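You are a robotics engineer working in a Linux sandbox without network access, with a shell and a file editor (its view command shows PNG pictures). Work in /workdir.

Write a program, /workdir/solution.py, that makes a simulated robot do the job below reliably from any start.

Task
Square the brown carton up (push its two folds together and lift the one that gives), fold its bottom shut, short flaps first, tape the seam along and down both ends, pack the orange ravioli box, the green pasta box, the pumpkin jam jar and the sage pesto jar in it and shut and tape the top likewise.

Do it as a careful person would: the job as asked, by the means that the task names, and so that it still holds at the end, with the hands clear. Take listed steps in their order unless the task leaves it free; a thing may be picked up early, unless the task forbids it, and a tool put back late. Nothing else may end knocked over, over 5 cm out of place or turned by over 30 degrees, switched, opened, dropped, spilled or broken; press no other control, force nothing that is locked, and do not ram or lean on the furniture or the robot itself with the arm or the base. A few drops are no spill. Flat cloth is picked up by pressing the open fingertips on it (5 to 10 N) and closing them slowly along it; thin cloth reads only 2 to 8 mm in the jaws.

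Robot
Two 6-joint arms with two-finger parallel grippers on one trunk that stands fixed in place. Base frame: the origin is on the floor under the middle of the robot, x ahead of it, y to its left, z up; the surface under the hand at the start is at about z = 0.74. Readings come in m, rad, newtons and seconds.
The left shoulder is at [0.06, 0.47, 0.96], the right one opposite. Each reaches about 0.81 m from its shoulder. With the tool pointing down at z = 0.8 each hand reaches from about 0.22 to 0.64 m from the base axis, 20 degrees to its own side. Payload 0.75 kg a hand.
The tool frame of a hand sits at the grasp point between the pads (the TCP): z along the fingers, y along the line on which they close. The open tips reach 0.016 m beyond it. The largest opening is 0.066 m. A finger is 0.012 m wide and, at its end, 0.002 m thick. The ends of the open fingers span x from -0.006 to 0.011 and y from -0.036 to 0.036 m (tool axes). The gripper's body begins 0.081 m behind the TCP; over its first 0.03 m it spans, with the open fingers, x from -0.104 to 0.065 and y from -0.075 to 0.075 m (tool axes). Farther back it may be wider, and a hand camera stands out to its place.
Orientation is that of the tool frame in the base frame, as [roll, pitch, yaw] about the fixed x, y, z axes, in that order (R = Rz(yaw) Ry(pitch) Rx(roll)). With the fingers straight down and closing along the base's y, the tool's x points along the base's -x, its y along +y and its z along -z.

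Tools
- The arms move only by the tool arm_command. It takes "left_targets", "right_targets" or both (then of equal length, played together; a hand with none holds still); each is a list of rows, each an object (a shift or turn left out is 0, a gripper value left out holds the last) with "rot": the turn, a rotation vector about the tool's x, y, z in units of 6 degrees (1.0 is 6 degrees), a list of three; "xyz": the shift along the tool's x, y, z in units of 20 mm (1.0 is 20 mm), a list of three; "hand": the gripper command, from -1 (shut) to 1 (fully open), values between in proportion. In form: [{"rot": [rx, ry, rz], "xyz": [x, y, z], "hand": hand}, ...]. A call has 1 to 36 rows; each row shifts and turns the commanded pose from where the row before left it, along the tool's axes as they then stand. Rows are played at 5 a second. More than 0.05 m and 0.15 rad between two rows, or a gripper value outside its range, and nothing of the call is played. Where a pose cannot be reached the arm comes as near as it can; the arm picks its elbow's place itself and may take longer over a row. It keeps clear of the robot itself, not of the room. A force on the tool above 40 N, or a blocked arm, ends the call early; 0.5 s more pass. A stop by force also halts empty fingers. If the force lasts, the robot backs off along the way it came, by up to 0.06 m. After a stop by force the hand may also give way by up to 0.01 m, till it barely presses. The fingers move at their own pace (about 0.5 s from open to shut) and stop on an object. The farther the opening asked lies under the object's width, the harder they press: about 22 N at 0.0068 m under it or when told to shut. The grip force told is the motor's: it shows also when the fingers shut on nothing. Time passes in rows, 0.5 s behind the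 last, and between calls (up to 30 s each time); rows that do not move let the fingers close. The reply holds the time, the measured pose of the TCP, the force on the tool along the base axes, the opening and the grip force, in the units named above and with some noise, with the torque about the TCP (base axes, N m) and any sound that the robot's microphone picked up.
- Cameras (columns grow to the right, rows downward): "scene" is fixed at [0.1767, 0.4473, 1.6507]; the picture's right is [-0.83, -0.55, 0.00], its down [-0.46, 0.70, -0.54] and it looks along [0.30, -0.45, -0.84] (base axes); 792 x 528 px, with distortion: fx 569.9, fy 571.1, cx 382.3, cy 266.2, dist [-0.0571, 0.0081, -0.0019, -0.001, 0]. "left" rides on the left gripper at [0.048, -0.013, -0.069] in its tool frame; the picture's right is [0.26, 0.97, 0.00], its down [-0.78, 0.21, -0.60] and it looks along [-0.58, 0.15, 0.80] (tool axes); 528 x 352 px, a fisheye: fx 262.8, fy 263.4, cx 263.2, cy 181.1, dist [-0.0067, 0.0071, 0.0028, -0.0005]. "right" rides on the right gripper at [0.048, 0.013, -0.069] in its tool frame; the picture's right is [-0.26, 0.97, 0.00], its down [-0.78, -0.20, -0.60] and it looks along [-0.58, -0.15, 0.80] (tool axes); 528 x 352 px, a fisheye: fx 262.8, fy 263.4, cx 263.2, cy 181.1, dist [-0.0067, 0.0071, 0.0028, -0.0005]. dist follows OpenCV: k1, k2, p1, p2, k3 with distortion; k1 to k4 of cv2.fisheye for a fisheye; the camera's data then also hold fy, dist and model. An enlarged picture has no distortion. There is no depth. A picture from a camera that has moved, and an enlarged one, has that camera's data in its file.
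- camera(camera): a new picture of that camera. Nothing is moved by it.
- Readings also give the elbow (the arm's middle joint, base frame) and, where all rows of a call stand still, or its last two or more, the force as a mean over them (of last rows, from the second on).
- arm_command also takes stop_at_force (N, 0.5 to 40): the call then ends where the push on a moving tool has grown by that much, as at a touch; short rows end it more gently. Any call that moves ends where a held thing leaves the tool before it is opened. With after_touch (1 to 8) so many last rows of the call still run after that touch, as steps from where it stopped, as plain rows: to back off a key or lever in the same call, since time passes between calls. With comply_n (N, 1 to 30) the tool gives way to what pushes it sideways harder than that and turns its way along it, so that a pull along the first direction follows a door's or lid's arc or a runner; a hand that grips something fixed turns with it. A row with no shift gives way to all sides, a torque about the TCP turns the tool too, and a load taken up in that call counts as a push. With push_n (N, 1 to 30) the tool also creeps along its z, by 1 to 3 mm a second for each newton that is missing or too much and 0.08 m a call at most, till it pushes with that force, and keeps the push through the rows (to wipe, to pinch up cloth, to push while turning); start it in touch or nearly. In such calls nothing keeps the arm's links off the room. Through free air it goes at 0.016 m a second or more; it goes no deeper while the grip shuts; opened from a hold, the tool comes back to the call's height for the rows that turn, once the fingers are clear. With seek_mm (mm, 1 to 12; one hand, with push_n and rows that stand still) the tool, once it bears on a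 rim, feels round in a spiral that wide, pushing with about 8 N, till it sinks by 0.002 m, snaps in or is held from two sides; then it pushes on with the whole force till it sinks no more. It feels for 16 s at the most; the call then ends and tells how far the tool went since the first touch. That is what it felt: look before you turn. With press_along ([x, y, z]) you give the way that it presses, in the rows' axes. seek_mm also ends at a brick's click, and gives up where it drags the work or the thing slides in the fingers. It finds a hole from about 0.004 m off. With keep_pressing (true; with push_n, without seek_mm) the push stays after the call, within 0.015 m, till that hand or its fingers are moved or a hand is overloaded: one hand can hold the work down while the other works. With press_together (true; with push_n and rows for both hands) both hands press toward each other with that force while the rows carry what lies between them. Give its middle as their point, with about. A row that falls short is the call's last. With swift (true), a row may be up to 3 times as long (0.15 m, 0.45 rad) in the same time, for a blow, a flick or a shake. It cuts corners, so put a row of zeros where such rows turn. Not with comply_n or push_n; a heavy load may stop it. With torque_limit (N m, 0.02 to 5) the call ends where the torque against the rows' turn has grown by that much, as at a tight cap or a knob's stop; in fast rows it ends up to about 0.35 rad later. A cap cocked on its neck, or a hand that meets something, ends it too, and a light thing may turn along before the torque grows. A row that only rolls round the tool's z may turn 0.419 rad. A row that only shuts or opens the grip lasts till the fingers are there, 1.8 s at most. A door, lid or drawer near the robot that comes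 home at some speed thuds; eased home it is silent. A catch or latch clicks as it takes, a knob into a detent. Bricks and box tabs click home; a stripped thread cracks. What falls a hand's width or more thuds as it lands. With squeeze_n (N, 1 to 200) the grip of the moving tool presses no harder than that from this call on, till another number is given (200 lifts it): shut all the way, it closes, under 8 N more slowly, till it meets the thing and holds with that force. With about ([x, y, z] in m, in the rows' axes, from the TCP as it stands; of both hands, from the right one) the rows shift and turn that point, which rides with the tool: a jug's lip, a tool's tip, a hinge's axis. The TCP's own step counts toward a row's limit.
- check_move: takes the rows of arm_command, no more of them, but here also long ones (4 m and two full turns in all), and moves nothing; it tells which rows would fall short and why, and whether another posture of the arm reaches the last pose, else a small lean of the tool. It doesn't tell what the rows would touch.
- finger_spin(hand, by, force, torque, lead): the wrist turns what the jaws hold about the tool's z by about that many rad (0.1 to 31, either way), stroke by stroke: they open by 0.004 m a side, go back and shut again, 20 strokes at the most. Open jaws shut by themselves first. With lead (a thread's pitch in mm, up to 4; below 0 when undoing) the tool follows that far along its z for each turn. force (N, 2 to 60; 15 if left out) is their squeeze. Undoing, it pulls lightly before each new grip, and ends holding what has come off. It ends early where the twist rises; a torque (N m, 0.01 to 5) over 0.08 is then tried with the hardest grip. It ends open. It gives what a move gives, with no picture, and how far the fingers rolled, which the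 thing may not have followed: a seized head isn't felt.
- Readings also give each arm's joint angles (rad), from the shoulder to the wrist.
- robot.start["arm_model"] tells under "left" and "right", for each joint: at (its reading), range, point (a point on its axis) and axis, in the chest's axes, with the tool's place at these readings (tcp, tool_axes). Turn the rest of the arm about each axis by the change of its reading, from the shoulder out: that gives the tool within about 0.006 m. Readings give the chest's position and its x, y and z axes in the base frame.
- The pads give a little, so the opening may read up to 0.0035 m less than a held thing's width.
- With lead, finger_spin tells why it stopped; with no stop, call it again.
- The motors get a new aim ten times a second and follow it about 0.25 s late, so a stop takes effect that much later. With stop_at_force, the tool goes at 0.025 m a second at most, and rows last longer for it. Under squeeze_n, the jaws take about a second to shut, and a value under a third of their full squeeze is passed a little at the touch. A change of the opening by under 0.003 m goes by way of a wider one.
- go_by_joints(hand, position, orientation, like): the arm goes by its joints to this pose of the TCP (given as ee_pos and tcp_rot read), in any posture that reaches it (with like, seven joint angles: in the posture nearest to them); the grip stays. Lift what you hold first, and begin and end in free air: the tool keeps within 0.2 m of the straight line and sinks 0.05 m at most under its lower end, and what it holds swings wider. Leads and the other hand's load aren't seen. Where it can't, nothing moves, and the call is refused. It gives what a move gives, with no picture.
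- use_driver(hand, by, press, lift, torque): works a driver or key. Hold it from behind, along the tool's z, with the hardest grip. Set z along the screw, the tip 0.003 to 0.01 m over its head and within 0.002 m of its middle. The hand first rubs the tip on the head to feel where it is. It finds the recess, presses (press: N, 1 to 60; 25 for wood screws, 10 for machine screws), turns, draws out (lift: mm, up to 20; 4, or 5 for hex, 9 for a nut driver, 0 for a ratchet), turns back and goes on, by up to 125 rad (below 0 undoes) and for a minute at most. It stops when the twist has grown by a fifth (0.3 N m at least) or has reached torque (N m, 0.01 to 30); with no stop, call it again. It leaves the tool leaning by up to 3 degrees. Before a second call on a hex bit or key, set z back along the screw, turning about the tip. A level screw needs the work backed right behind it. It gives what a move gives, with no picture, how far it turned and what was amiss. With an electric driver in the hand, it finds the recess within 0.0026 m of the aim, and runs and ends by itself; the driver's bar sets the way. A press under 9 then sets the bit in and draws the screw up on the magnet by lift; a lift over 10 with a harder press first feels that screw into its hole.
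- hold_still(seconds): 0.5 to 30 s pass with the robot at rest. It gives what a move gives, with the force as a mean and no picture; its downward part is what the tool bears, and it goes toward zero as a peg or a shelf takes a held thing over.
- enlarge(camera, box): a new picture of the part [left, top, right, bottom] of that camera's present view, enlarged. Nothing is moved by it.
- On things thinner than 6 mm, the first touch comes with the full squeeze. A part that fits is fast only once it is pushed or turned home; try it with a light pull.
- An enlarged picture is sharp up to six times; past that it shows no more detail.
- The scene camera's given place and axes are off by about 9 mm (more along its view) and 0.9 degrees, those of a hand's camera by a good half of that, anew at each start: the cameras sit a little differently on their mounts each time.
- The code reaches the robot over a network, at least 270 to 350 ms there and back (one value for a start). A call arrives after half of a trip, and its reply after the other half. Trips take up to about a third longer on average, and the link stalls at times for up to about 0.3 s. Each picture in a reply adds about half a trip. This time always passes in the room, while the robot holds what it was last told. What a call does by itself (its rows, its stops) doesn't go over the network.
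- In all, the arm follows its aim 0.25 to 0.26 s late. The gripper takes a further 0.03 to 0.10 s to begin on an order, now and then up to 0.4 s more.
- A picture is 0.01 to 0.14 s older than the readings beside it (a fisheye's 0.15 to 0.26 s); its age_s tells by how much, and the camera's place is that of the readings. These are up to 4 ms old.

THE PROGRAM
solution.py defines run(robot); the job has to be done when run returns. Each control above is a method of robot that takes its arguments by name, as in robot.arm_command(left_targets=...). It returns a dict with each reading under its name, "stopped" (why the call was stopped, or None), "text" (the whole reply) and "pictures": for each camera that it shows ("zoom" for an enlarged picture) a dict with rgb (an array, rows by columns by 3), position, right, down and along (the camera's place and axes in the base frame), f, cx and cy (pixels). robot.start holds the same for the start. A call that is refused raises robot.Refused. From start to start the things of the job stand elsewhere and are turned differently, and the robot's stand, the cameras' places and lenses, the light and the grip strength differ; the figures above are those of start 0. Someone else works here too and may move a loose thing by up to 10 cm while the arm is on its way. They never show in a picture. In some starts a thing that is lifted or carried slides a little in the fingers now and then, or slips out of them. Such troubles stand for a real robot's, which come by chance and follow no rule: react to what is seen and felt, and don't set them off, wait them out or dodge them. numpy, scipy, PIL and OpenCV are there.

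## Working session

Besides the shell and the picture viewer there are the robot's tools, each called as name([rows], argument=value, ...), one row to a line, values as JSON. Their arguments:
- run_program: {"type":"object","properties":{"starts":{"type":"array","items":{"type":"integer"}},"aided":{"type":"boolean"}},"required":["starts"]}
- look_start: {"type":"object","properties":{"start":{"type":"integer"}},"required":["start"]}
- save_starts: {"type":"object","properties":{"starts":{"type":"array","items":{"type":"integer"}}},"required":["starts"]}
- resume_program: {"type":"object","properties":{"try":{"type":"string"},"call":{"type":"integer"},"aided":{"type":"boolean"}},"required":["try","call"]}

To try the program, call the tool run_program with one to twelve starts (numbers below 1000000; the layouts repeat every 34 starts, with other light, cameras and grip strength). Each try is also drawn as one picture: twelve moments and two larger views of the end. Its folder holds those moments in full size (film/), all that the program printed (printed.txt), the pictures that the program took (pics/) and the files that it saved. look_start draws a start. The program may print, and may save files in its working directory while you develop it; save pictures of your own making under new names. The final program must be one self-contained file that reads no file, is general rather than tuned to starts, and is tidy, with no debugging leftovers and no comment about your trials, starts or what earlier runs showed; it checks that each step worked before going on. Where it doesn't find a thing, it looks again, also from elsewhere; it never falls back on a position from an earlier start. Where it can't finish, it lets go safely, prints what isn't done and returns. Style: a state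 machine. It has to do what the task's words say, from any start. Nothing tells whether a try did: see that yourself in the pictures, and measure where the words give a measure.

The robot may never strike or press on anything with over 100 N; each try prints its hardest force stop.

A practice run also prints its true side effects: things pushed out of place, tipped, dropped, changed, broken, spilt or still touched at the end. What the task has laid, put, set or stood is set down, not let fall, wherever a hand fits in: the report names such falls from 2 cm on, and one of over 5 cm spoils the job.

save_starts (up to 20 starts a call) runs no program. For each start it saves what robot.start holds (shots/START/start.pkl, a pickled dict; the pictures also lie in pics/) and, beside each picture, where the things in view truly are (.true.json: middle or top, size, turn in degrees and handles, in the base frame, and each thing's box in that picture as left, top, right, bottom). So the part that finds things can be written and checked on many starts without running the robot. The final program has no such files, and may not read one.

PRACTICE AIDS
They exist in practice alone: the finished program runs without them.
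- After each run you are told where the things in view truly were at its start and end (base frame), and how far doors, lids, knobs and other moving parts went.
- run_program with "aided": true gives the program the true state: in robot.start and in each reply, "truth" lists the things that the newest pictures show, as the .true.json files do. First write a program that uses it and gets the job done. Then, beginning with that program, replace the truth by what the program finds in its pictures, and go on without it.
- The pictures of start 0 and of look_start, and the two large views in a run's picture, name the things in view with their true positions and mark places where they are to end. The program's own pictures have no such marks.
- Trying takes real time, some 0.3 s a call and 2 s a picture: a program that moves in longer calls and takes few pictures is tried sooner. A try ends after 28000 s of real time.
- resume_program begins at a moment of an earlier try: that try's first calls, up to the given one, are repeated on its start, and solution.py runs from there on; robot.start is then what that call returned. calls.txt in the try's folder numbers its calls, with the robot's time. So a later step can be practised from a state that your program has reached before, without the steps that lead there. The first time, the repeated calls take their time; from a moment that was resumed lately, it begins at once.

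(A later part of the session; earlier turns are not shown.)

View /workdir/tmp/a.png

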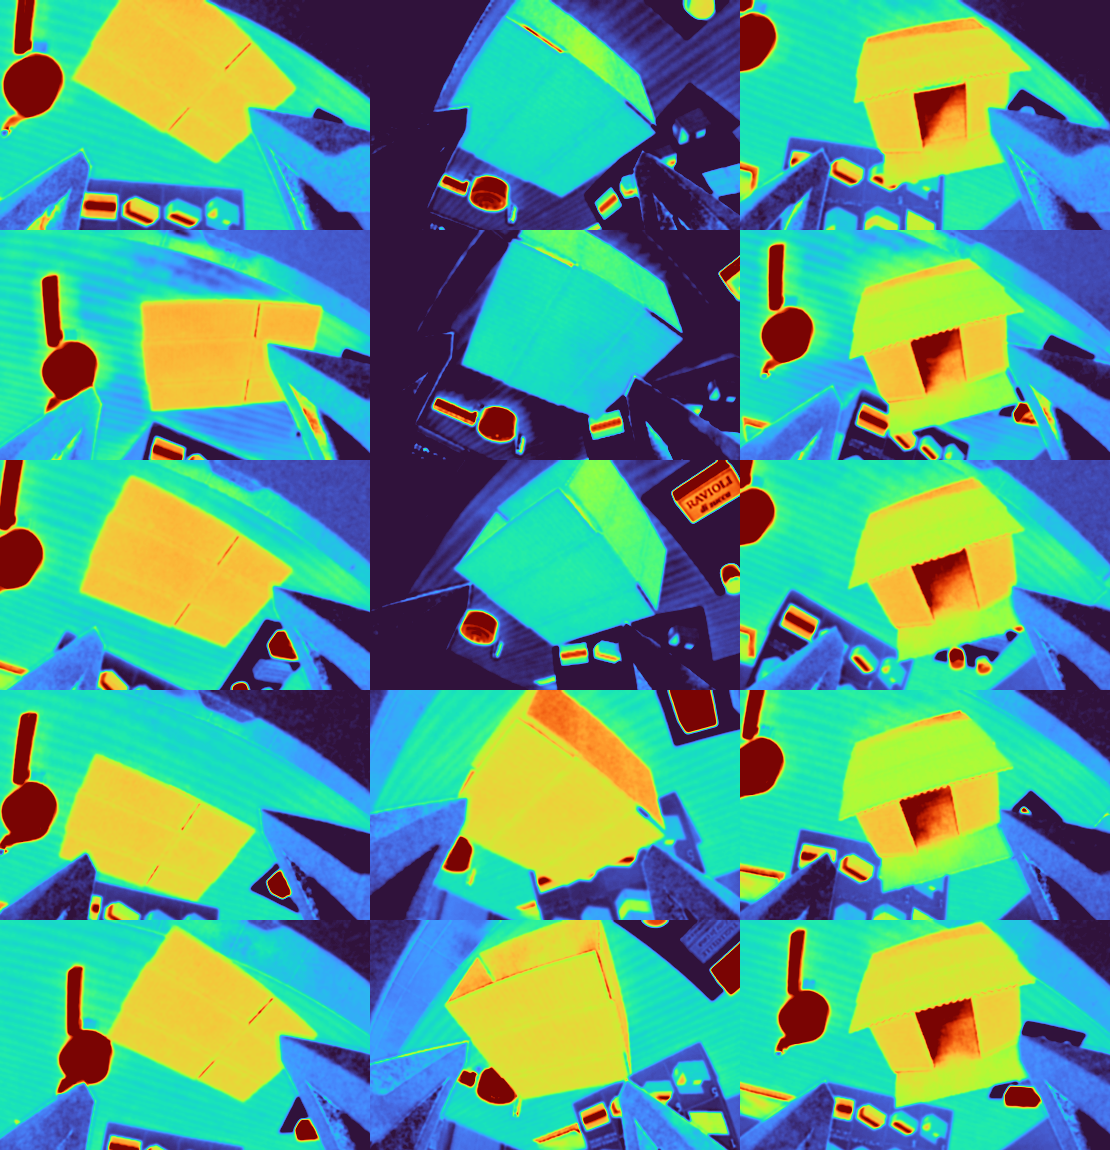

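```bash
cd /workdir && wc -l src/*.py dev/*.py && cat src/a_base.py
```

```text
   483 src/a_base.py
    13 src/b_look.py
   178 src/c_moves.py
   693 src/d_job.py
    89 dev/aid.py
    15 dev/e1.py
     7 dev/e10.py
    34 dev/e11.py
     8 dev/e12.py
    15 dev/e13.py
    24 dev/e14.py
     4 dev/e15.py
    19 dev/e16.py
    13 dev/e17.py
     9 dev/e18.py
     8 dev/e19.py
    15 dev/e2.py
    10 dev/e20.py
    17 dev/e21.py
    15 dev/e3.py
    11 dev/e4.py
    15 dev/e5.py
    10 dev/e6.py
    20 dev/e7.py
    40 dev/e8.py
    22 dev/e9.py
     5 dev/ed.py
    27 dev/erect.py
    52 dev/fake.py
    24 dev/fake_eyes.py
    53 dev/flap.py
    23 dev/gun.py
    10 dev/gunlog.py
    25 dev/gunpose.py
    15 dev/index.py
    23 dev/lay.py
     6 dev/lib.py
   196 dev/lib0.py
    11 dev/log.py
    11 dev/mont.py
    14 dev/ortho.py
    15 dev/pics.py
    15 dev/rake.py
    31 dev/reachflip.py
    21 dev/reachflip2.py
    13 dev/reachgun.py
    13 dev/reachtape.py
    17 dev/relay.py
    11 dev/spot.py
    49 dev/truth_eyes.py
    22 dev/x1.py
    14 dev/x2.py
    44 dev/x3.py
  2547 total
"""Erect a flat carton, tape its bottom, pack four goods into it and tape its top.

The file has four parts: geometry, the arms, the eyes, and the job's state machine.
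Lengths are in metres and forces in newtons; joint angles are in radians, all others in degrees.
"""
import cv2
import numpy as np
from scipy.optimize import least_squares
from scipy.spatial.transform import Rotation

# ------------------------------------------------------------------------------------ geometry

X, Y, Z = np.eye(3)
NONE = np.zeros(3)
TABLE = 0.74
BOARD = 0.008                               # the gift board's thickness

LENGTH, WIDTH, HEIGHT, FLAP, CARD = 0.22, 0.15, 0.101, 0.075, 0.0035
LYING = TABLE + WIDTH / 2 + CARD            # height of the carton's middle: on a long wall,
ON_FLAPS = TABLE + FLAP + HEIGHT / 2        # on its open top flaps,
UPRIGHT = TABLE + CARD + HEIGHT / 2         # on its shut bottom


class Trouble(Exception):
    """A step did not work."""


def sin(degrees):
    return np.sin(np.radians(degrees))


def cos(degrees):
    return np.cos(np.radians(degrees))


def norm(vector):
    return np.linalg.norm(vector, axis=-1)


def unit(vector):
    return np.asarray(vector, float) / norm(vector)


def level(vector):
    return np.array([vector[0], vector[1], 0.0])


def at_height(point, z):
    return np.array([point[0], point[1], z])


def heading(vector):
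    return np.degrees(np.arctan2(vector[1], vector[0]))


def wrap(angle, period=360):
    return (angle + period / 2) % period - period / 2


def mix(a, b, s):
    return a + (b - a) * s


def ramp(s, begin, end):
    """0 up to begin, 1 from end on, linear between."""
    return float(np.clip((s - begin) / (end - begin), 0, 1))


def rotation(vector):
    return cv2.Rodrigues(np.asarray(vector, float))[0]


def turn(axis, degrees):
    return rotation(unit(axis) * np.radians(degrees))


def turn_between(a, b):
    """Rotation vector, in the axes a, that takes them to the axes b."""
    return Rotation.from_matrix(a.T @ b).as_rotvec()


def tool_axes(along, camera_side):
    along = unit(along)
    x = unit(camera_side - along * (along @ camera_side))
    return np.column_stack([x, np.cross(along, x), along])


def leaning(side, degrees):
    """Tool axes with the wrist leant from upright toward side, the camera under it."""
    return tool_axes(-Z * cos(degrees) - side * sin(degrees), side * cos(degrees) - Z * sin(degrees))


class Place:
    """Middle and heading of a thing: u is its level axis at that heading, v the one to its left."""

    def __init__(self, middle, yaw):
        self.middle = np.array(middle, float)
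        self.yaw = float(yaw)
        self.axes = turn(Z, yaw)
        self.u, self.v = self.axes[:, 0], self.axes[:, 1]

    def point(self, u=0.0, v=0.0, up=0.0):
        return self.middle + self.axes @ [u, v, up]

    def local(self, point):
        return (point - self.middle) @ self.axes

    def toward(self, other, s):
        return Place(mix(self.middle, other.middle, s), mix(self.yaw, other.yaw, s))

    def near(self, other, distance, degrees):
        return norm(level(self.middle - other.middle)) < distance and abs(self.yaw - other.yaw) < degrees


class Carton(Place):
    """The carton: v runs along its seam. A flap's angle is 0 when it stands up and 90 when it is shut.

    Its stance is the height of its middle: LYING, ON_FLAPS or UPRIGHT. Its corner is 2 when it is flat and 90 when it
    is square. The flaps are the upper ones, in the order near, far, left, right.
    """

    def __init__(self, place, stance, corner=90.0, flaps=(0, 0, 0, 0)):
        super().__init__(at_height(place.middle, stance), place.yaw)
        self.stance, self.corner, self.flaps = stance, corner, np.array(flaps, float)

    def at(self, place):
        return Carton(place, self.stance, self.corner, self.flaps)

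    def long_wall(self, side):
        """The middle of the far (1) or the near (-1) wall."""
        return Place(self.point(side * WIDTH / 2 * sin(self.corner), -side * WIDTH / 2 * cos(self.corner)), self.yaw)

    def toward(self, other, s):
        return Carton(super().toward(other, s), self.stance, mix(self.corner, other.corner, s), self.flaps)


class Good(Place):
    """A thing to be packed, of a size along its own axes."""

    def __init__(self, name, middle, yaw):
        super().__init__(middle, yaw)
        self.name, self.round = name, "jar" in name
        self.size = np.array([0.05, 0.05, 0.048] if self.round else [0.11, 0.052, 0.04])


# ---------------------------------------------------------------------------------------- arms

TIP = np.array([0, 0, 0.016])               # the fingertips, in the tool's axes
OPEN = 0.066
WRIST = 0.1997                              # from the wrist to the TCP
FOREARM = 0.3
LONGEST = 0.58                              # from the shoulder to the wrist, short of a straight arm
LEAST_BEND = 0.16
UPPER_ARM = np.array([0.06, 0, 0.3])
LOW = np.array([-3.054, -1.815, 0.035, -3.054, -1.8326, -3.054])
HIGH = np.array([3.054, 1.2217, 3.107, 3.054, 2.199, 3.054])
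STIFFNESS = np.array([170, 265, 227, 75, 37, 15.0])                 # N m for each radian of lag
FRICTION = np.array([0.003, 0.015, 0.008, 0.003, 0.005, 0.005])     # lag of a moving joint
FLANGE = turn(Y, -90) @ np.diag([-1.0, 1, -1])
FAST, EASY, SLOW = 0.04, 0.018, 0.007       # paces: the way made in one row


class Aim:
    """Where a hand's working point is to be, how the tool is turned, the force to put out, and the opening."""

    def __init__(self, point, axes, force=NONE, opening=None):
        self.point, self.axes, self.force = np.array(point, float), axes, np.array(force, float)
        self.opening = opening

    def moved(self, shift, force=NONE):
        return Aim(self.point + shift, self.axes, force, self.opening)

    def opened(self, opening):
        return Aim(self.point, self.axes, self.force, opening)

    def toward(self, other, s):
        axes = self.axes @ rotation(turn_between(self.axes, other.axes) * s)
        return Aim(mix(self.point, other.point, s), axes, mix(self.force, other.force, s), other.opening)


class Arm:
    """One arm: its kinematics, its readings, and what it was last told."""

    def __init__(self, name):
        self.name = name
        self.side = 1 if name == "left" else -1
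        self.shoulder = np.array([0.06, 0.47 * self.side, 0.96])
        self.work = TIP                     # the point that aims refer to, in the tool's axes
        self.sag = np.zeros(6)              # lag of the joints that is not friction
        self.drag = np.zeros(6)             # the way each joint last moved, -1 to 1

    def read(self, reply):
        self.tcp = np.array(reply[self.name + "_ee_pos"])
        self.axes = Rotation.from_euler("xyz", reply[self.name + "_tcp_rot"]).as_matrix()
        self.joints = np.delete(reply[self.name + "_joint angles"], 2)
        self.force = np.array(reply[self.name + "_force"])
        self.opening = reply[self.name + "_grip_width"]

    @property
    def point(self):
        return self.tcp + self.axes @ self.work

    def restart(self):
        """Take the measured pose as the commanded one, as the robot does after a stop."""
        self.sent = (self.tcp, self.axes)
        self.planned = self.joints
        self.aim = Aim(self.point, self.axes)

    def work_at(self, point):
        self.aim = self.aim.moved(self.aim.axes @ (point - self.work), self.aim.force)
        self.work = point

    def chain(self, q):
        """TCP, tool axes, elbow, wrist and the six joint axes at the joint angles q."""
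        base = rotation(-self.side * q[0] * Z)
        elbow = self.shoulder + base @ rotation(q[1] * Y) @ UPPER_ARM
        fore = base @ rotation((q[1] + q[2] - np.pi / 2) * Y)
        wrist = elbow + FOREARM * fore[:, 0]
        rolled = fore @ rotation(-self.side * q[3] * X)
        axes = rolled @ rotation(q[4] * Y) @ rotation(-self.side * q[5] * X) @ FLANGE
        hinges = [-self.side * Z, base[:, 1], base[:, 1], -self.side * fore[:, 0], rolled[:, 1],
                  -self.side * axes[:, 2]]
        return wrist + WRIST * axes[:, 2], axes, elbow, wrist, hinges

    def aim_at(self, q):
        tcp, axes = self.chain(q)[:2]
        return Aim(tcp + axes @ self.work, axes)

    def to_wrist(self, aim):
        return aim.point - aim.axes @ (self.work + WRIST * Z) - self.shoulder

    def stretch(self, aim):
        """Distance of the wrist from the shoulder."""
        return norm(self.to_wrist(aim))

    def forearm(self, aim):
        """The first three joints' angles for an aim, and the forearm's axes."""
        wrist = self.to_wrist(aim)
        upper = norm(UPPER_ARM)
        span = min(norm(wrist), upper + FOREARM - 0.006)
        azimuth = np.arctan2(wrist[1], wrist[0])
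        rise = np.arctan2(wrist[2], norm(wrist[:2]))
        up = rise + np.arccos((upper ** 2 + span ** 2 - FOREARM ** 2) / (2 * upper * span))
        shoulder = np.pi / 2 - up - np.arctan2(UPPER_ARM[0], UPPER_ARM[2])
        pitch = np.arctan2(upper * np.sin(up) - span * np.sin(rise), span * np.cos(rise) - upper * np.cos(up))
        return ([-self.side * azimuth, shoulder, pitch - shoulder + np.pi / 2],
                rotation(azimuth * Z) @ rotation(pitch * Y))

    def eased(self, aim):
        """The aim with the hand leant just so far that neither the elbow nor the wrist is straight."""
        for _ in range(40):
            wrist, fore = self.to_wrist(aim), self.forearm(aim)[1]
            hand = aim.axes[:, 2] @ fore
            if norm(wrist) > LONGEST:
                hinge = np.cross(aim.point - self.shoulder, wrist)
            elif norm(hand[1:]) < LEAST_BEND:
                hinge = np.copysign(1, hand[1]) * fore[:, 2]
            else:
                break
            aim = Aim(aim.point, turn(hinge, 1) @ aim.axes, aim.force, aim.opening)
        return aim

    def postures(self, aim):
        """The joint angles for an aim, with the wrist bent either way."""
        aim = self.eased(aim)
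        joints, fore = self.forearm(aim)
        hand = fore.T @ aim.axes @ FLANGE.T
        twist, roll = np.arctan2(hand[1, 0], -hand[2, 0]), np.arctan2(hand[0, 1], hand[0, 2])
        bend = np.arccos(np.clip(hand[0, 0], -1, 1))
        return [np.array([*joints, -self.side * wrap(twist + flip, 2 * np.pi), sign * bend,
                          -self.side * wrap(roll + flip, 2 * np.pi)]) for flip, sign in ((0, 1), (np.pi, -1))]

    def solve(self, aim, near):
        both = [near + wrap(q - near, 2 * np.pi) for q in self.postures(aim)]
        return min(both, key=lambda q: np.abs(q - near).sum())

    def track(self, aims, q):
        """Joint angles along a row of aims, beginning near q."""
        path = []
        for aim in aims:
            q = self.solve(aim, q)
            path.append(q)

    def room(self, aims, q=None):
        """How far a row of aims keeps the arm from its joints' ends, from straight joints and from its own base."""
        path = self.track(aims, self.postures(aims[0])[0] if q is None else q)
        wrists = np.array([self.to_wrist(aim) for aim in aims])
        return min((path - LOW).min(), (HIGH - path).min(), np.abs(path[:, 4]).min() - 0.2,
                   3 * (norm(wrists[:, :2]).min() - 0.12), 4 * (0.62 - norm(wrists).max()))

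    def entry(self, aims):
        """The posture at the first aim from which the others can be followed, the usual one if it will do."""
        usual, flipped = self.postures(aims[0])
        return flipped if min(self.room(aims, flipped), 0.05) > self.room(aims, usual) + 0.1 else usual

    def jacobian(self, q):
        """How the working point shifts and the tool turns with each joint."""
        tcp, axes, elbow, wrist, hinges = self.chain(q)
        levers = tcp + axes @ self.work - np.array([self.shoulder, self.shoulder, elbow, wrist, wrist, wrist])
        return np.hstack([np.cross(hinges, levers), hinges]).T

    def row(self, q, aim):
        """The next row toward the joint angles q, led by the arm's lag and by the force of the aim."""
        self.drag = np.clip(self.drag + (q - self.planned) / 0.004, -1, 1)
        self.planned, self.aim = q, aim
        led = q + self.sag + FRICTION * self.drag + aim.force @ self.jacobian(q)[:3] / STIFFNESS
        tcp, axes = self.chain(np.clip(led, LOW + 0.01, HIGH - 0.01))[:2]
        shift, spin = self.sent[1].T @ (tcp - self.sent[0]), turn_between(self.sent[1], axes)
        share = 1 / max(1, norm(shift) / 0.049, norm(spin) / 0.148)
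        self.sent = (self.sent[0] + self.sent[1] @ shift * share, self.sent[1] @ rotation(spin * share))
        row = {"xyz": (shift * share / 0.02).tolist(), "rot": (np.degrees(spin * share) / 6).tolist()}
        if aim.opening is not None:
            row["hand"] = float(np.clip(2 * aim.opening / OPEN - 1, -1, 1))
        return row

    def adopt_wrist(self):
        """Near a straight wrist the robot may bend it the other way than planned."""
        if abs(self.joints[3] - self.planned[3]) > np.pi / 2:
            self.planned = self.solve(self.aim, self.joints)
            self.sag[3:] = 0

    def learn(self, gain):
        """Lead the joints further by what the arm fell short of its plan, but not along the force it puts out."""
        goal, weights = self.aim_at(self.planned), np.array([1, 1, 1, 0.2, 0.2, 0.2])
        push = self.aim.force / max(norm(self.aim.force), 1)
        short = goal.point - self.point
        miss = weights * np.concatenate([short - push * (push @ short), self.axes @ turn_between(self.axes, goal.axes)])
        slope = weights[:, None] * self.jacobian(self.planned)
        step = np.linalg.solve(slope.T @ slope + 0.02 ** 2 * np.eye(6), slope.T @ miss)
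        self.sag = np.clip(self.sag + gain * step, -0.1, 0.1)


class Rig:
    """Both arms, moved along paths. Where a pair is taken it is (left, right), None for a hand at rest."""

    def __init__(self, robot):
        self.robot = robot
        self.arms = self.left, self.right = Arm("left"), Arm("right")
        self.sounds = ""
        for arm in self.arms:
            arm.read(robot.start)
            arm.restart()

    def call(self, control, **arguments):
        reply = getattr(self.robot, control)(**arguments)
        if "left_ee_pos" in reply:
            for arm in self.arms:
                arm.read(reply)
        self.sounds += "".join(line for line in reply["text"].splitlines() if line.startswith("heard"))
        return reply

    def wait(self, seconds):
        parts = int(np.ceil(seconds / 30))
        for _ in range(parts):
            self.call("hold_still", seconds=max(0.5, seconds / parts))

    @staticmethod
    def smoothed(paths):
        """The paths with rows added where a joint would turn too fast."""
        joints = {arm: np.array([arm.planned] + [q for q, _ in path]) for arm, path in paths.items()}
        largest = np.max([np.abs(np.diff(q, axis=0)).max(axis=1) for q in joints.values()], axis=0)
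        parts = np.maximum(1, np.ceil(largest / 0.17)).astype(int)
        return {arm: [(mix(q[k], q[k + 1], (part + 1) / count), paths[arm][k][1])
                      for k, count in enumerate(parts) for part in range(count)] for arm, q in joints.items()}

    def play(self, paths, learn=0.0, **options):
        """Play rows of (joint angles, aim) for the arms in paths; False if the robot stopped early."""
        paths = self.smoothed(paths)
        for first in range(0, max(map(len, paths.values())), 36):
            targets = {arm.name + "_targets": [arm.row(*step) for step in path[first:first + 36]]
                       for arm, path in paths.items()}
            reply = self.call("arm_command", **targets, **options)
            if reply["stopped"] or "out of reach" in reply["text"]:
                for arm in paths:
                    arm.restart()
                return False
        for arm in paths:
            arm.adopt_wrist()
            arm.learn(learn)
        return True

    @staticmethod
    def timing(path, pace):
        """The values of s at which to take rows from path(s), a pair of aims for s from 0 to 1."""
        marks = np.linspace(0, 1, 25)
        pairs = [path(s) for s in marks]
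        costs = [max(max(norm(b.point - a.point) + norm(b.force - a.force) * 0.0012,
                         norm(turn_between(a.axes, b.axes)) * max(0.2, pace / 0.13))
                     for a, b in zip(*two) if a) for two in zip(pairs, pairs[1:])]
        spent = np.concatenate([[0], np.cumsum(costs) + 1e-9 * marks[1:]])
        return np.interp(np.linspace(0, spent[-1], max(2, int(np.ceil(spent[-1] / pace))) + 1)[1:], spent, marks)

    def follow(self, path, pace=EASY, **options):
        """Move along path(s), a pair of aims for s from 0 to 1."""
        pairs = [path(s) for s in self.timing(path, pace)]
        return self.play({arm: list(zip(arm.track(aims, arm.planned), aims))
                          for arm, aims in zip(self.arms, zip(*pairs)) if aims[0]}, **options)

    def insist(self, path, parts, pace=EASY, learn=0.7, **options):
        """Follow a path in parts, leading the arms further after each by what a load held them back."""
        return all(self.follow(lambda s: path((part + s) / parts), pace, learn=learn, **options)
                   for part in range(parts))

    def go(self, *pairs, pace=EASY, **options):
        """Move in straight lines through pairs of aims."""
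        stops = [[arm.aim if aim else None for arm, aim in zip(self.arms, pairs[0])], *pairs]

        def path(s):
            leg = min(int(s * len(pairs)), len(pairs) - 1)
            return [a and a.toward(b, s * len(pairs) - leg) for a, b in zip(stops[leg], stops[leg + 1])]
        return self.follow(path, pace, **options)

    def travel(self, *pairs, **options):
        """Move through free air. A stop may be a false reading, a second one is not."""
        if not (self.go(*pairs, **options) or self.go(pairs[-1], **{**options, "pace": SLOW})):
            raise Trouble("something is in a hand's way")

    def reach(self, *pairs, within=0.003, **options):
        """Move through free air, and make up for what is missing at the end."""
        self.travel(*pairs, learn=1.0, **options)
        for _ in range(2):
            if any(aim and norm(arm.point - aim.point) > within for arm, aim in zip(self.arms, pairs[-1])):
                self.travel(pairs[-1], learn=0.7)

    def bear(self, pair, force, depth=0.024):
        """Lower the hands from a pair of aims till each reads an upward force; False if one finds nothing."""
        pair = [aim and aim.moved(NONE, aim.force + Z * (5.5 - force)) for aim in pair]
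        for _ in np.arange(0, depth, 0.003):
            if not self.go(pair, pace=SLOW):
                return True
            pair = [aim.moved(-0.003 * Z, aim.force) if aim and arm.force[2] < force else None
                    for arm, aim in zip(self.arms, pair)]
            if not any(pair):
                return True
        return False

    def swing(self, postures, openings=(None, None)):
        """Move through free air by the joints, to a pair of postures."""
        for arm, q in zip(self.arms, postures):
            if q is not None and q[4] * arm.planned[4] < 0:
                self.flip_wrist(arm, q)
        moves = [(arm, arm.planned, q, opening) for arm, q, opening in zip(self.arms, postures, openings)
                 if q is not None]
        marks = self.timing(lambda s: [arm.aim_at(mix(begin, end, s)) for arm, begin, end, _ in moves], FAST)
        return self.play({arm: [(q, arm.aim_at(q).opened(opening)) for q in mix(begin, end, marks[:, None])]
                          for arm, begin, end, opening in moves}, learn=1.0)

    def flip_wrist(self, arm, q):
        """Bend the wrist the other way, on the way to a posture or, failing that, farther off to the arm's own side."""
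        aside = Aim([0.33, 0.3 * arm.side, 1.08], arm.aim.axes)
        for attempt in range(3):
            goal = q if attempt < 2 else min(arm.postures(aside), key=lambda other: -other[4] * q[4])
            tcp, axes = arm.chain(goal)[:2]
            try:
                self.call("go_by_joints", hand=arm.name, position=tcp.tolist(), like=np.insert(goal, 2, 0).tolist(),
                          orientation=Rotation.from_matrix(axes).as_euler("xyz").tolist())
            except self.robot.Refused:
                self.go(self.only(arm, aside), pace=FAST, learn=1.0)
                continue
            arm.restart()
            arm.sent = (tcp, axes)
            return
        raise Trouble("a wrist cannot be turned round")

    def only(self, arm, aim):
        return [aim if other is arm else None for other in self.arms]

    def enter(self, *pairs):
        """Swing to the first of some pairs of aims, in postures from which the others can be followed."""
        postures = [arm.entry(aims) if aims[0] else None for arm, aims in zip(self.arms, zip(*pairs))]
        if not any(self.swing(postures, [aim and aim.opening for aim in pairs[0]]) for _ in range(2)):
            raise Trouble("something is in an arm's way")

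    def grip(self, arm, opening, rows=4, **options):
        return self.play({arm: [(arm.planned, arm.aim.opened(opening))] * rows}, **options)

    def rise(self, z, arms=None):
        """Lift the hands straight up till their working points are no lower than z."""
        pair = [arm.aim.moved(Z * (z - arm.aim.point[2])) if arm in (arms or self.arms) and arm.aim.point[2] < z - 0.005
                else None for arm in self.arms]
        if any(pair):
            self.travel(pair, pace=FAST, learn=1.0)
```

```bash
cd /workdir && cat src/b_look.py dev/truth_eyes.py dev/aid.py dev/index.py mk
```

```text
# ---------------------------------------------------------------------------------------- eyes

def viewing(arm, target, distance):
    """The hand's camera on a target, which then shows in the part of the picture that the fingers leave free."""
    side = unit(level(arm.shoulder - target))

    def aim(lean):
        axes = leaning(side, lean)
        camera = target - distance * axes @ [-0.33, 0.08 * arm.side, 0.94]
        return Aim(camera + axes @ (arm.work - [0.048, -0.013 * arm.side, -0.069]), axes, opening=OPEN)
    return aim(max(range(-10, 41, 2), key=lambda lean: min(arm.room([aim(lean)]), 0.3) - 0.001 * abs(lean - 15)))


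class Eyes:
    def __init__(self, rig): self.rig=rig
    def snap(self,c='scene'): self.rig.call('camera',camera=c)
    def look(self,*targets,distance=0.42,scene=True):
        rig=self.rig; rig.rise(CLEAR,[a for a,t in zip(rig.arms,targets) if t is not None])
        rig.enter([None if t is None else viewing(a,np.array(t),distance) for a,t in zip(rig.arms,targets)])
        T={}
        for c in [a.name for a,t in zip(rig.arms,targets) if t is not None]+['scene']*scene: self.snap(c); T.update(TRUTH)
        TRUTH.update(T)
    def glance(self):
        self.snap('left'); self.snap('right')
    def board_and_gun(self):
        self.look([0.43,0.2,0.76],[0.42,-0.52,0.77],distance=0.45,scene=False)
        t=SEEN['gift board']; g=SEEN['red tape gun']; return Place(at_height(t['centre'],TABLE),t['yaw']),Place(g['centre'],g['yaw'])
    def table_edge(self,flat): return min(0.31,flat.middle[0]-0.15)
    def carton(self,guess,arms=None):
        flat=guess.corner<40; t=at_height(guess.middle,TABLE) if flat else guess.middle+0.02*Z
        self.look(*[t if a in (arms or self.rig.arms) else None for a in self.rig.arms],distance=0.52 if flat else 0.42); b=true_box()
        if b is None: raise Trouble('carton unseen')
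        if abs(b.middle[2]-(guess.stance if guess.stance!=LYING else TABLE+0.004+0.075*sin(corner())))>0.015: raise Trouble('carton height')
        c=Carton(b,guess.stance,corner(),guess.flaps)
        for n,x in TRUTH.items():
            if 'flap' in n and guess.stance!=LYING and x['pivot'][2]>guess.stance:
                l=c.local(np.array(x['pivot'])); c.flaps[(0 if l[0]<0 else 1) if 'front' in n or 'back' in n else (2 if l[1]>0 else 3)]=x['now']
        print('   carton',mm(b.middle),round(b.yaw),'off',mm(c.middle-guess.middle)[:2],round(b.yaw-guess.yaw),round(c.corner),c.flaps.round().astype(int))
        return c
    def goods(self,names,board):
        self.look(board.point(0,-0.04,0.03),None,distance=0.42,scene=False); self.rig.enter((resting(self.rig.left),None))
        return {n:Good(n,SEEN[n]['centre'],SEEN[n]['yaw']) for n in names}
    def good(self,g,arm):
        self.snap(arm.name); n=Good(g.name,SEEN[g.name]['centre'],SEEN[g.name]['yaw'])
        if norm(n.middle-g.middle)>0.005: print('MOVED',mm(n.middle-g.middle))
        return n
    def gun(self,guess):
        self.look(None,guess.middle,distance=0.36,scene=False); t=SEEN['red tape gun']; print('   gun',mm(t['centre']-guess.middle),round(t['yaw']-guess.yaw),t['tilt']); return Place(t['centre'],t['yaw'])
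    def roller(self,box,expected):
        self.snap('left'); self.snap('scene'); a=self.rig.right
        if 'red tape gun' not in TRUTH: print('gun unseen'); return expected
        b=true_box() or box
        return box.point(*b.local(a.tcp+a.axes@true_hold(a).roller))


def corner():
    for T in(TRUTH,SEEN):
        for k in('left','right'):
            if f'brown carton {k} wall' in T: return T[f'brown carton {k} wall']['now']
    return 85


# ---- development only
import pickle, base64
np.set_printoptions(precision=3, suppress=True, linewidth=200)
import builtins
def print(*a):
    with open('out.txt','a') as f: builtins.print(*a,file=f)
SHOWGOODS=[0]; LOG=[]; SNAP=[]; TRUTH={}; SEEN={}; COUNT=[0]
def mm(p): return (np.array(p)*1000).round().astype(int)
def pack(o):
    if isinstance(o,(Place,Aim)) or type(o).__name__ in globals().get('PLAIN',()): return {'__c':type(o).__name__,**{k:pack(v) for k,v in vars(o).items()}}
    if isinstance(o,dict): return {k:pack(v) for k,v in o.items()}
    if isinstance(o,(list,tuple)): return type(o)(pack(v) for v in o)
    return o
def unpack(o):
    if isinstance(o,dict) and '__c' in o:
        x=object.__new__(globals()[o['__c']]); vars(x).update({k:unpack(v) for k,v in o.items() if k!='__c'}); return x
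    if isinstance(o,dict): return {k:unpack(v) for k,v in o.items()}
    if isinstance(o,(list,tuple)): return type(o)(unpack(v) for v in o)
    return o
def memory(job):
    own=lambda o:pack({k:v for k,v in vars(o).items() if not isinstance(v,(Rig,Arm,Eyes)) and k!='robot'})
    return pickle.dumps({'job':own(job),'eyes':own(job.eyes),'left':own(job.left),'right':own(job.right),'n':COUNT[0],'seen':SEEN})
_call=Rig.call
def call(self,control,**k):
    r=_call(self,control,**k); COUNT[0]+=1
    if 'truth' in r and r.get('pictures'): TRUTH.clear(); TRUTH.update({t['name']:t for t in r['truth']}); SEEN.update(TRUTH)
    LOG.append((COUNT[0],control,{a:b for a,b in k.items() if not a.endswith('targets')},{a:b for a,b in r.items() if a!='pictures'},{a.name:(a.aim.point,a.point,a.sag) for a in self.arms}))
    odd=[l[:140] for l in r['text'].split('\n') if l and not l.startswith(('left_','right_','chest','clock','stopped: None','stopped: no','stops so far','pic','left joints','right joints'))]
    if control in('arm_command','go_by_joints') and (odd or r['stopped']): print('  !',COUNT[0],[o for o in odd if not o.startswith('stopped')],(r['stopped'] or '')[:90])
    if 'clock' in r: self.clock=r['clock']
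    return r
Rig.call=call
def true_box():
    T=TRUTH; g=lambda k:T.get('brown carton'+k); W=[np.array(g(k)['centre']) if g(k) else None for k in('',' back wall',' left wall',' right wall')]
    if all(w is None for w in W): return None
    if g('') and g('')['tilt']<30 or g('') and g('')['tilt']>150: v=turn(Z,g('')['yaw'])@-X
    elif W[2] is not None and W[3] is not None: v=unit(level(W[2]-W[3]))
    elif g(''): v=turn(Z,g('')['yaw'])@-X
    else:
        k=[k for k in(' back wall',' left wall',' right wall') if g(k)][0]; v=unit(level(np.array(g(k)['centre'])-g(k)['pivot'])+1e-9)
        if k!=' back wall': v=np.cross(Z,v)
    if v@[-0.4,0.9,0]<0: v=-v
    if W[2] is not None and W[3] is not None: c=(W[2]+W[3])/2
    elif W[0] is not None and W[1] is not None: c=(W[0]+W[1])/2
    elif W[0] is not None and g('')['tilt']<10:
        a=corner(); c=W[0]-v*0.075*cos(a)+Z*(0.075*sin(a)+0.0018)
    elif W[1] is not None and corner()<10: c=W[1]+v*0.075-Z*0.005
    elif W[2] is not None and corner()<10: c=W[2]-v*0.11-Z*0.002
    else: return None
    return Place(c,heading(v)-90)
def status():
    s=''.join(f" {''.join(w[0] for w in n.split()[2:])}={x['now']:.0f}" for n,x in sorted(TRUTH.items()) if 'now' in x and (abs(x['now'])>1.5) and not ('bottom' in n and abs(x['now']-90)<1.5 or 'wall' in n and abs(x['now']-89.5)<1) and 'back wall' not in n and 'right wall' not in n)
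    b=true_box()
    if b: s+=''.join(f" {n[:2]}{mm(b.local(x['centre']))}t{x.get('tilt',0):.0f}" for n,x in TRUTH.items() if n in BERTHS and SHOWGOODS[0] and norm(b.local(x['centre'])[:2])<0.13)
    k=TRUTH.get('brown carton',{})
    return s+(f" | {mm(b.middle)} {b.yaw:.0f}" if b else ' | ?')+f" t{k.get('tilt')}"
def note(self,tag,*v):
    SHOWGOODS[0]=tag=='out'
    if tag not in globals().get('QUIET',()) and self.state in globals().get('WATCH',(self.state,)):
        self.rig.call('camera',camera='scene')
        print(f"[{COUNT[0]}] {tag}",*[mm(x) if np.abs(x).max()<2 else np.round(x) for x in v],*([gunline(self),status().split('|')[1]] if gunline(self) else [status(),'e',*[mm(a.point-a.aim.point) for a in self.rig.arms]]))
def gunline(self):
    if self.right.work is TIP or np.allclose(self.right.work,TIP) or 'red tape gun' not in TRUTH: return ''
    h=true_hold(self.right); b=true_box() or self.box; r=self.right.tcp+self.right.axes@h.roller
    g=TRUTH['red tape gun']; d=unit(np.array(g['centre'])-g['handles'][0]); rake=np.degrees(np.arctan2(-d@b.v,-d[2]))-10.6
    return f"roller {mm(b.local(r)-Z*0.054)} rake {rake:.0f} tw {wrap(heading(d)-heading(-b.v)):.0f},{g['tilt']} slip {mm(h.roller-self.right.work)} F{np.round(self.right.force@b.axes).astype(int)}"
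class Hold:
    def __init__(s,axes,roller): s.axes,s.roller=axes,np.array(roller)
GUN_ROLLER=np.array([0.1415,-0.0505,0])
def true_hold(arm):
    g=TRUTH['red tape gun']; p,R=arm.tcp,arm.axes; c=R.T@(np.array(g['centre'])-p); hd=R.T@(np.array(g['handles'][0])-p); d=unit(c-hd)
    G=turn(Z,180)@rotation(Y*np.arctan2(d[2],d[0]))@np.diag([-1.,1,-1]); G=G@rotation(Z*(np.arcsin(d@G[:,1])-np.arctan2(0.0167,0.0893)))
    return Hold(G,(c+hd)/2+G@(GUN_ROLLER-[-0.0446,-0.0083,0]))
Job.note=note
def run(robot):
    job=Job(robot); SEEN.update({t['name']:t for t in robot.start.get('truth',[])}); job.rig.clock=robot.start['clock']
    if 'RESUME' in globals():
        m=pickle.loads(base64.b64decode(RESUME)); COUNT[0]=m['n']; SEEN.update(m['seen'])
        for k,o in(('job',job),('eyes',job.eyes),('left',job.left),('right',job.right)): vars(o).update(unpack(m[k]))
    if 'JUMP' in globals(): job.state=JUMP
    try:
        while job.state and not (job.state==globals().get('STOP') and SNAP):
            SNAP.append((COUNT[0],job.state,memory(job))); was=job.state; job.step(); SHOWGOODS[0]=0
            print(f'== {was} done [{COUNT[0]}] {job.rig.clock:.0f}s',status())
        SNAP.append((COUNT[0],job.state,memory(job)))
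    except Trouble as t: print('TROUBLE',t)
    finally: pickle.dump({'log':LOG,'snap':SNAP},open('log.pkl','wb'))
# index of pictures with truth: pics(run) -> list of dict(call,cam,file,state,truth,reply)
import glob,pickle,json,numpy as np
from PIL import Image
def pics(run):
    L=pickle.load(open(run+'/log.pkl','rb')); log=L['log']; snap=L['snap']
    es=[e for e in log if e[1] in('camera','enlarge')]
    fs=sorted((f for f in glob.glob(run+'/pics/*.png') if not f.split('/')[-1].startswith('000')),key=lambda f:int(f.split('/')[-1].split('_')[0]))
    out=[]; byn={e[0]:e for e in log}
    for e,f in zip(es[::-1],fs[::-1]):
        st=[s for s in snap if s[0]<e[0]][-1]; n=e[0]
        while n in byn and 'left_ee_pos' not in byn[n][3]: n-=1
        out.append(dict(run=run,call=e[0],cam=e[2]['camera'],file=f,state=st[1],memory=st[2],truth={t['name']:t for t in e[3].get('truth',[])},reply=byn[n][3] if n in byn else None))
    return out[::-1]
def picture(f):
    d=json.load(open(f[:-4]+'.json')); d['rgb']=np.array(Image.open(f).convert('RGB')); return d
#!/usr/bin/env python3
# mk [-r RUN STATE[:k]] [-s STOP] [-j JUMP] [-w watch,states] [-t] extra files...
import sys,glob,pickle,py_compile,os,base64
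os.chdir('/workdir'); a=sys.argv[1:]; head=''; eyes='src/b_eyes.py'
while a and a[0].startswith('-'):
    o=a.pop(0)
    if o=='-r':
        run=sorted(glob.glob(f'runs/{a.pop(0)}*'))[-1]; name,_,k=a.pop(0).partition(':')
        n,st,m=[s for s in pickle.load(open(run+'/log.pkl','rb'))['snap'] if s[1]==name][int(k or 0)]
        head+=f'RESUME={base64.b64encode(m)!r}\n'; print('resume',run,'call',n); open('tmp/resume','w').write(f'{run} {n}')
    if o=='-s': head+=f'STOP={a.pop(0)!r}\n'
    if o=='-j': head+=f'JUMP={a.pop(0)!r}\n'
    if o=='-w': head+=f'WATCH={a.pop(0).split(",")!r}\n'
    if o=='-t': eyes='dev/truth_eyes.py'
open('solution.py','w').write(''.join(open(f).read() for f in['src/a_base.py','src/b_look.py',eyes,'src/c_moves.py','src/d_job.py','dev/aid.py']+a)+head)
py_compile.compile('solution.py',doraise=True)
```

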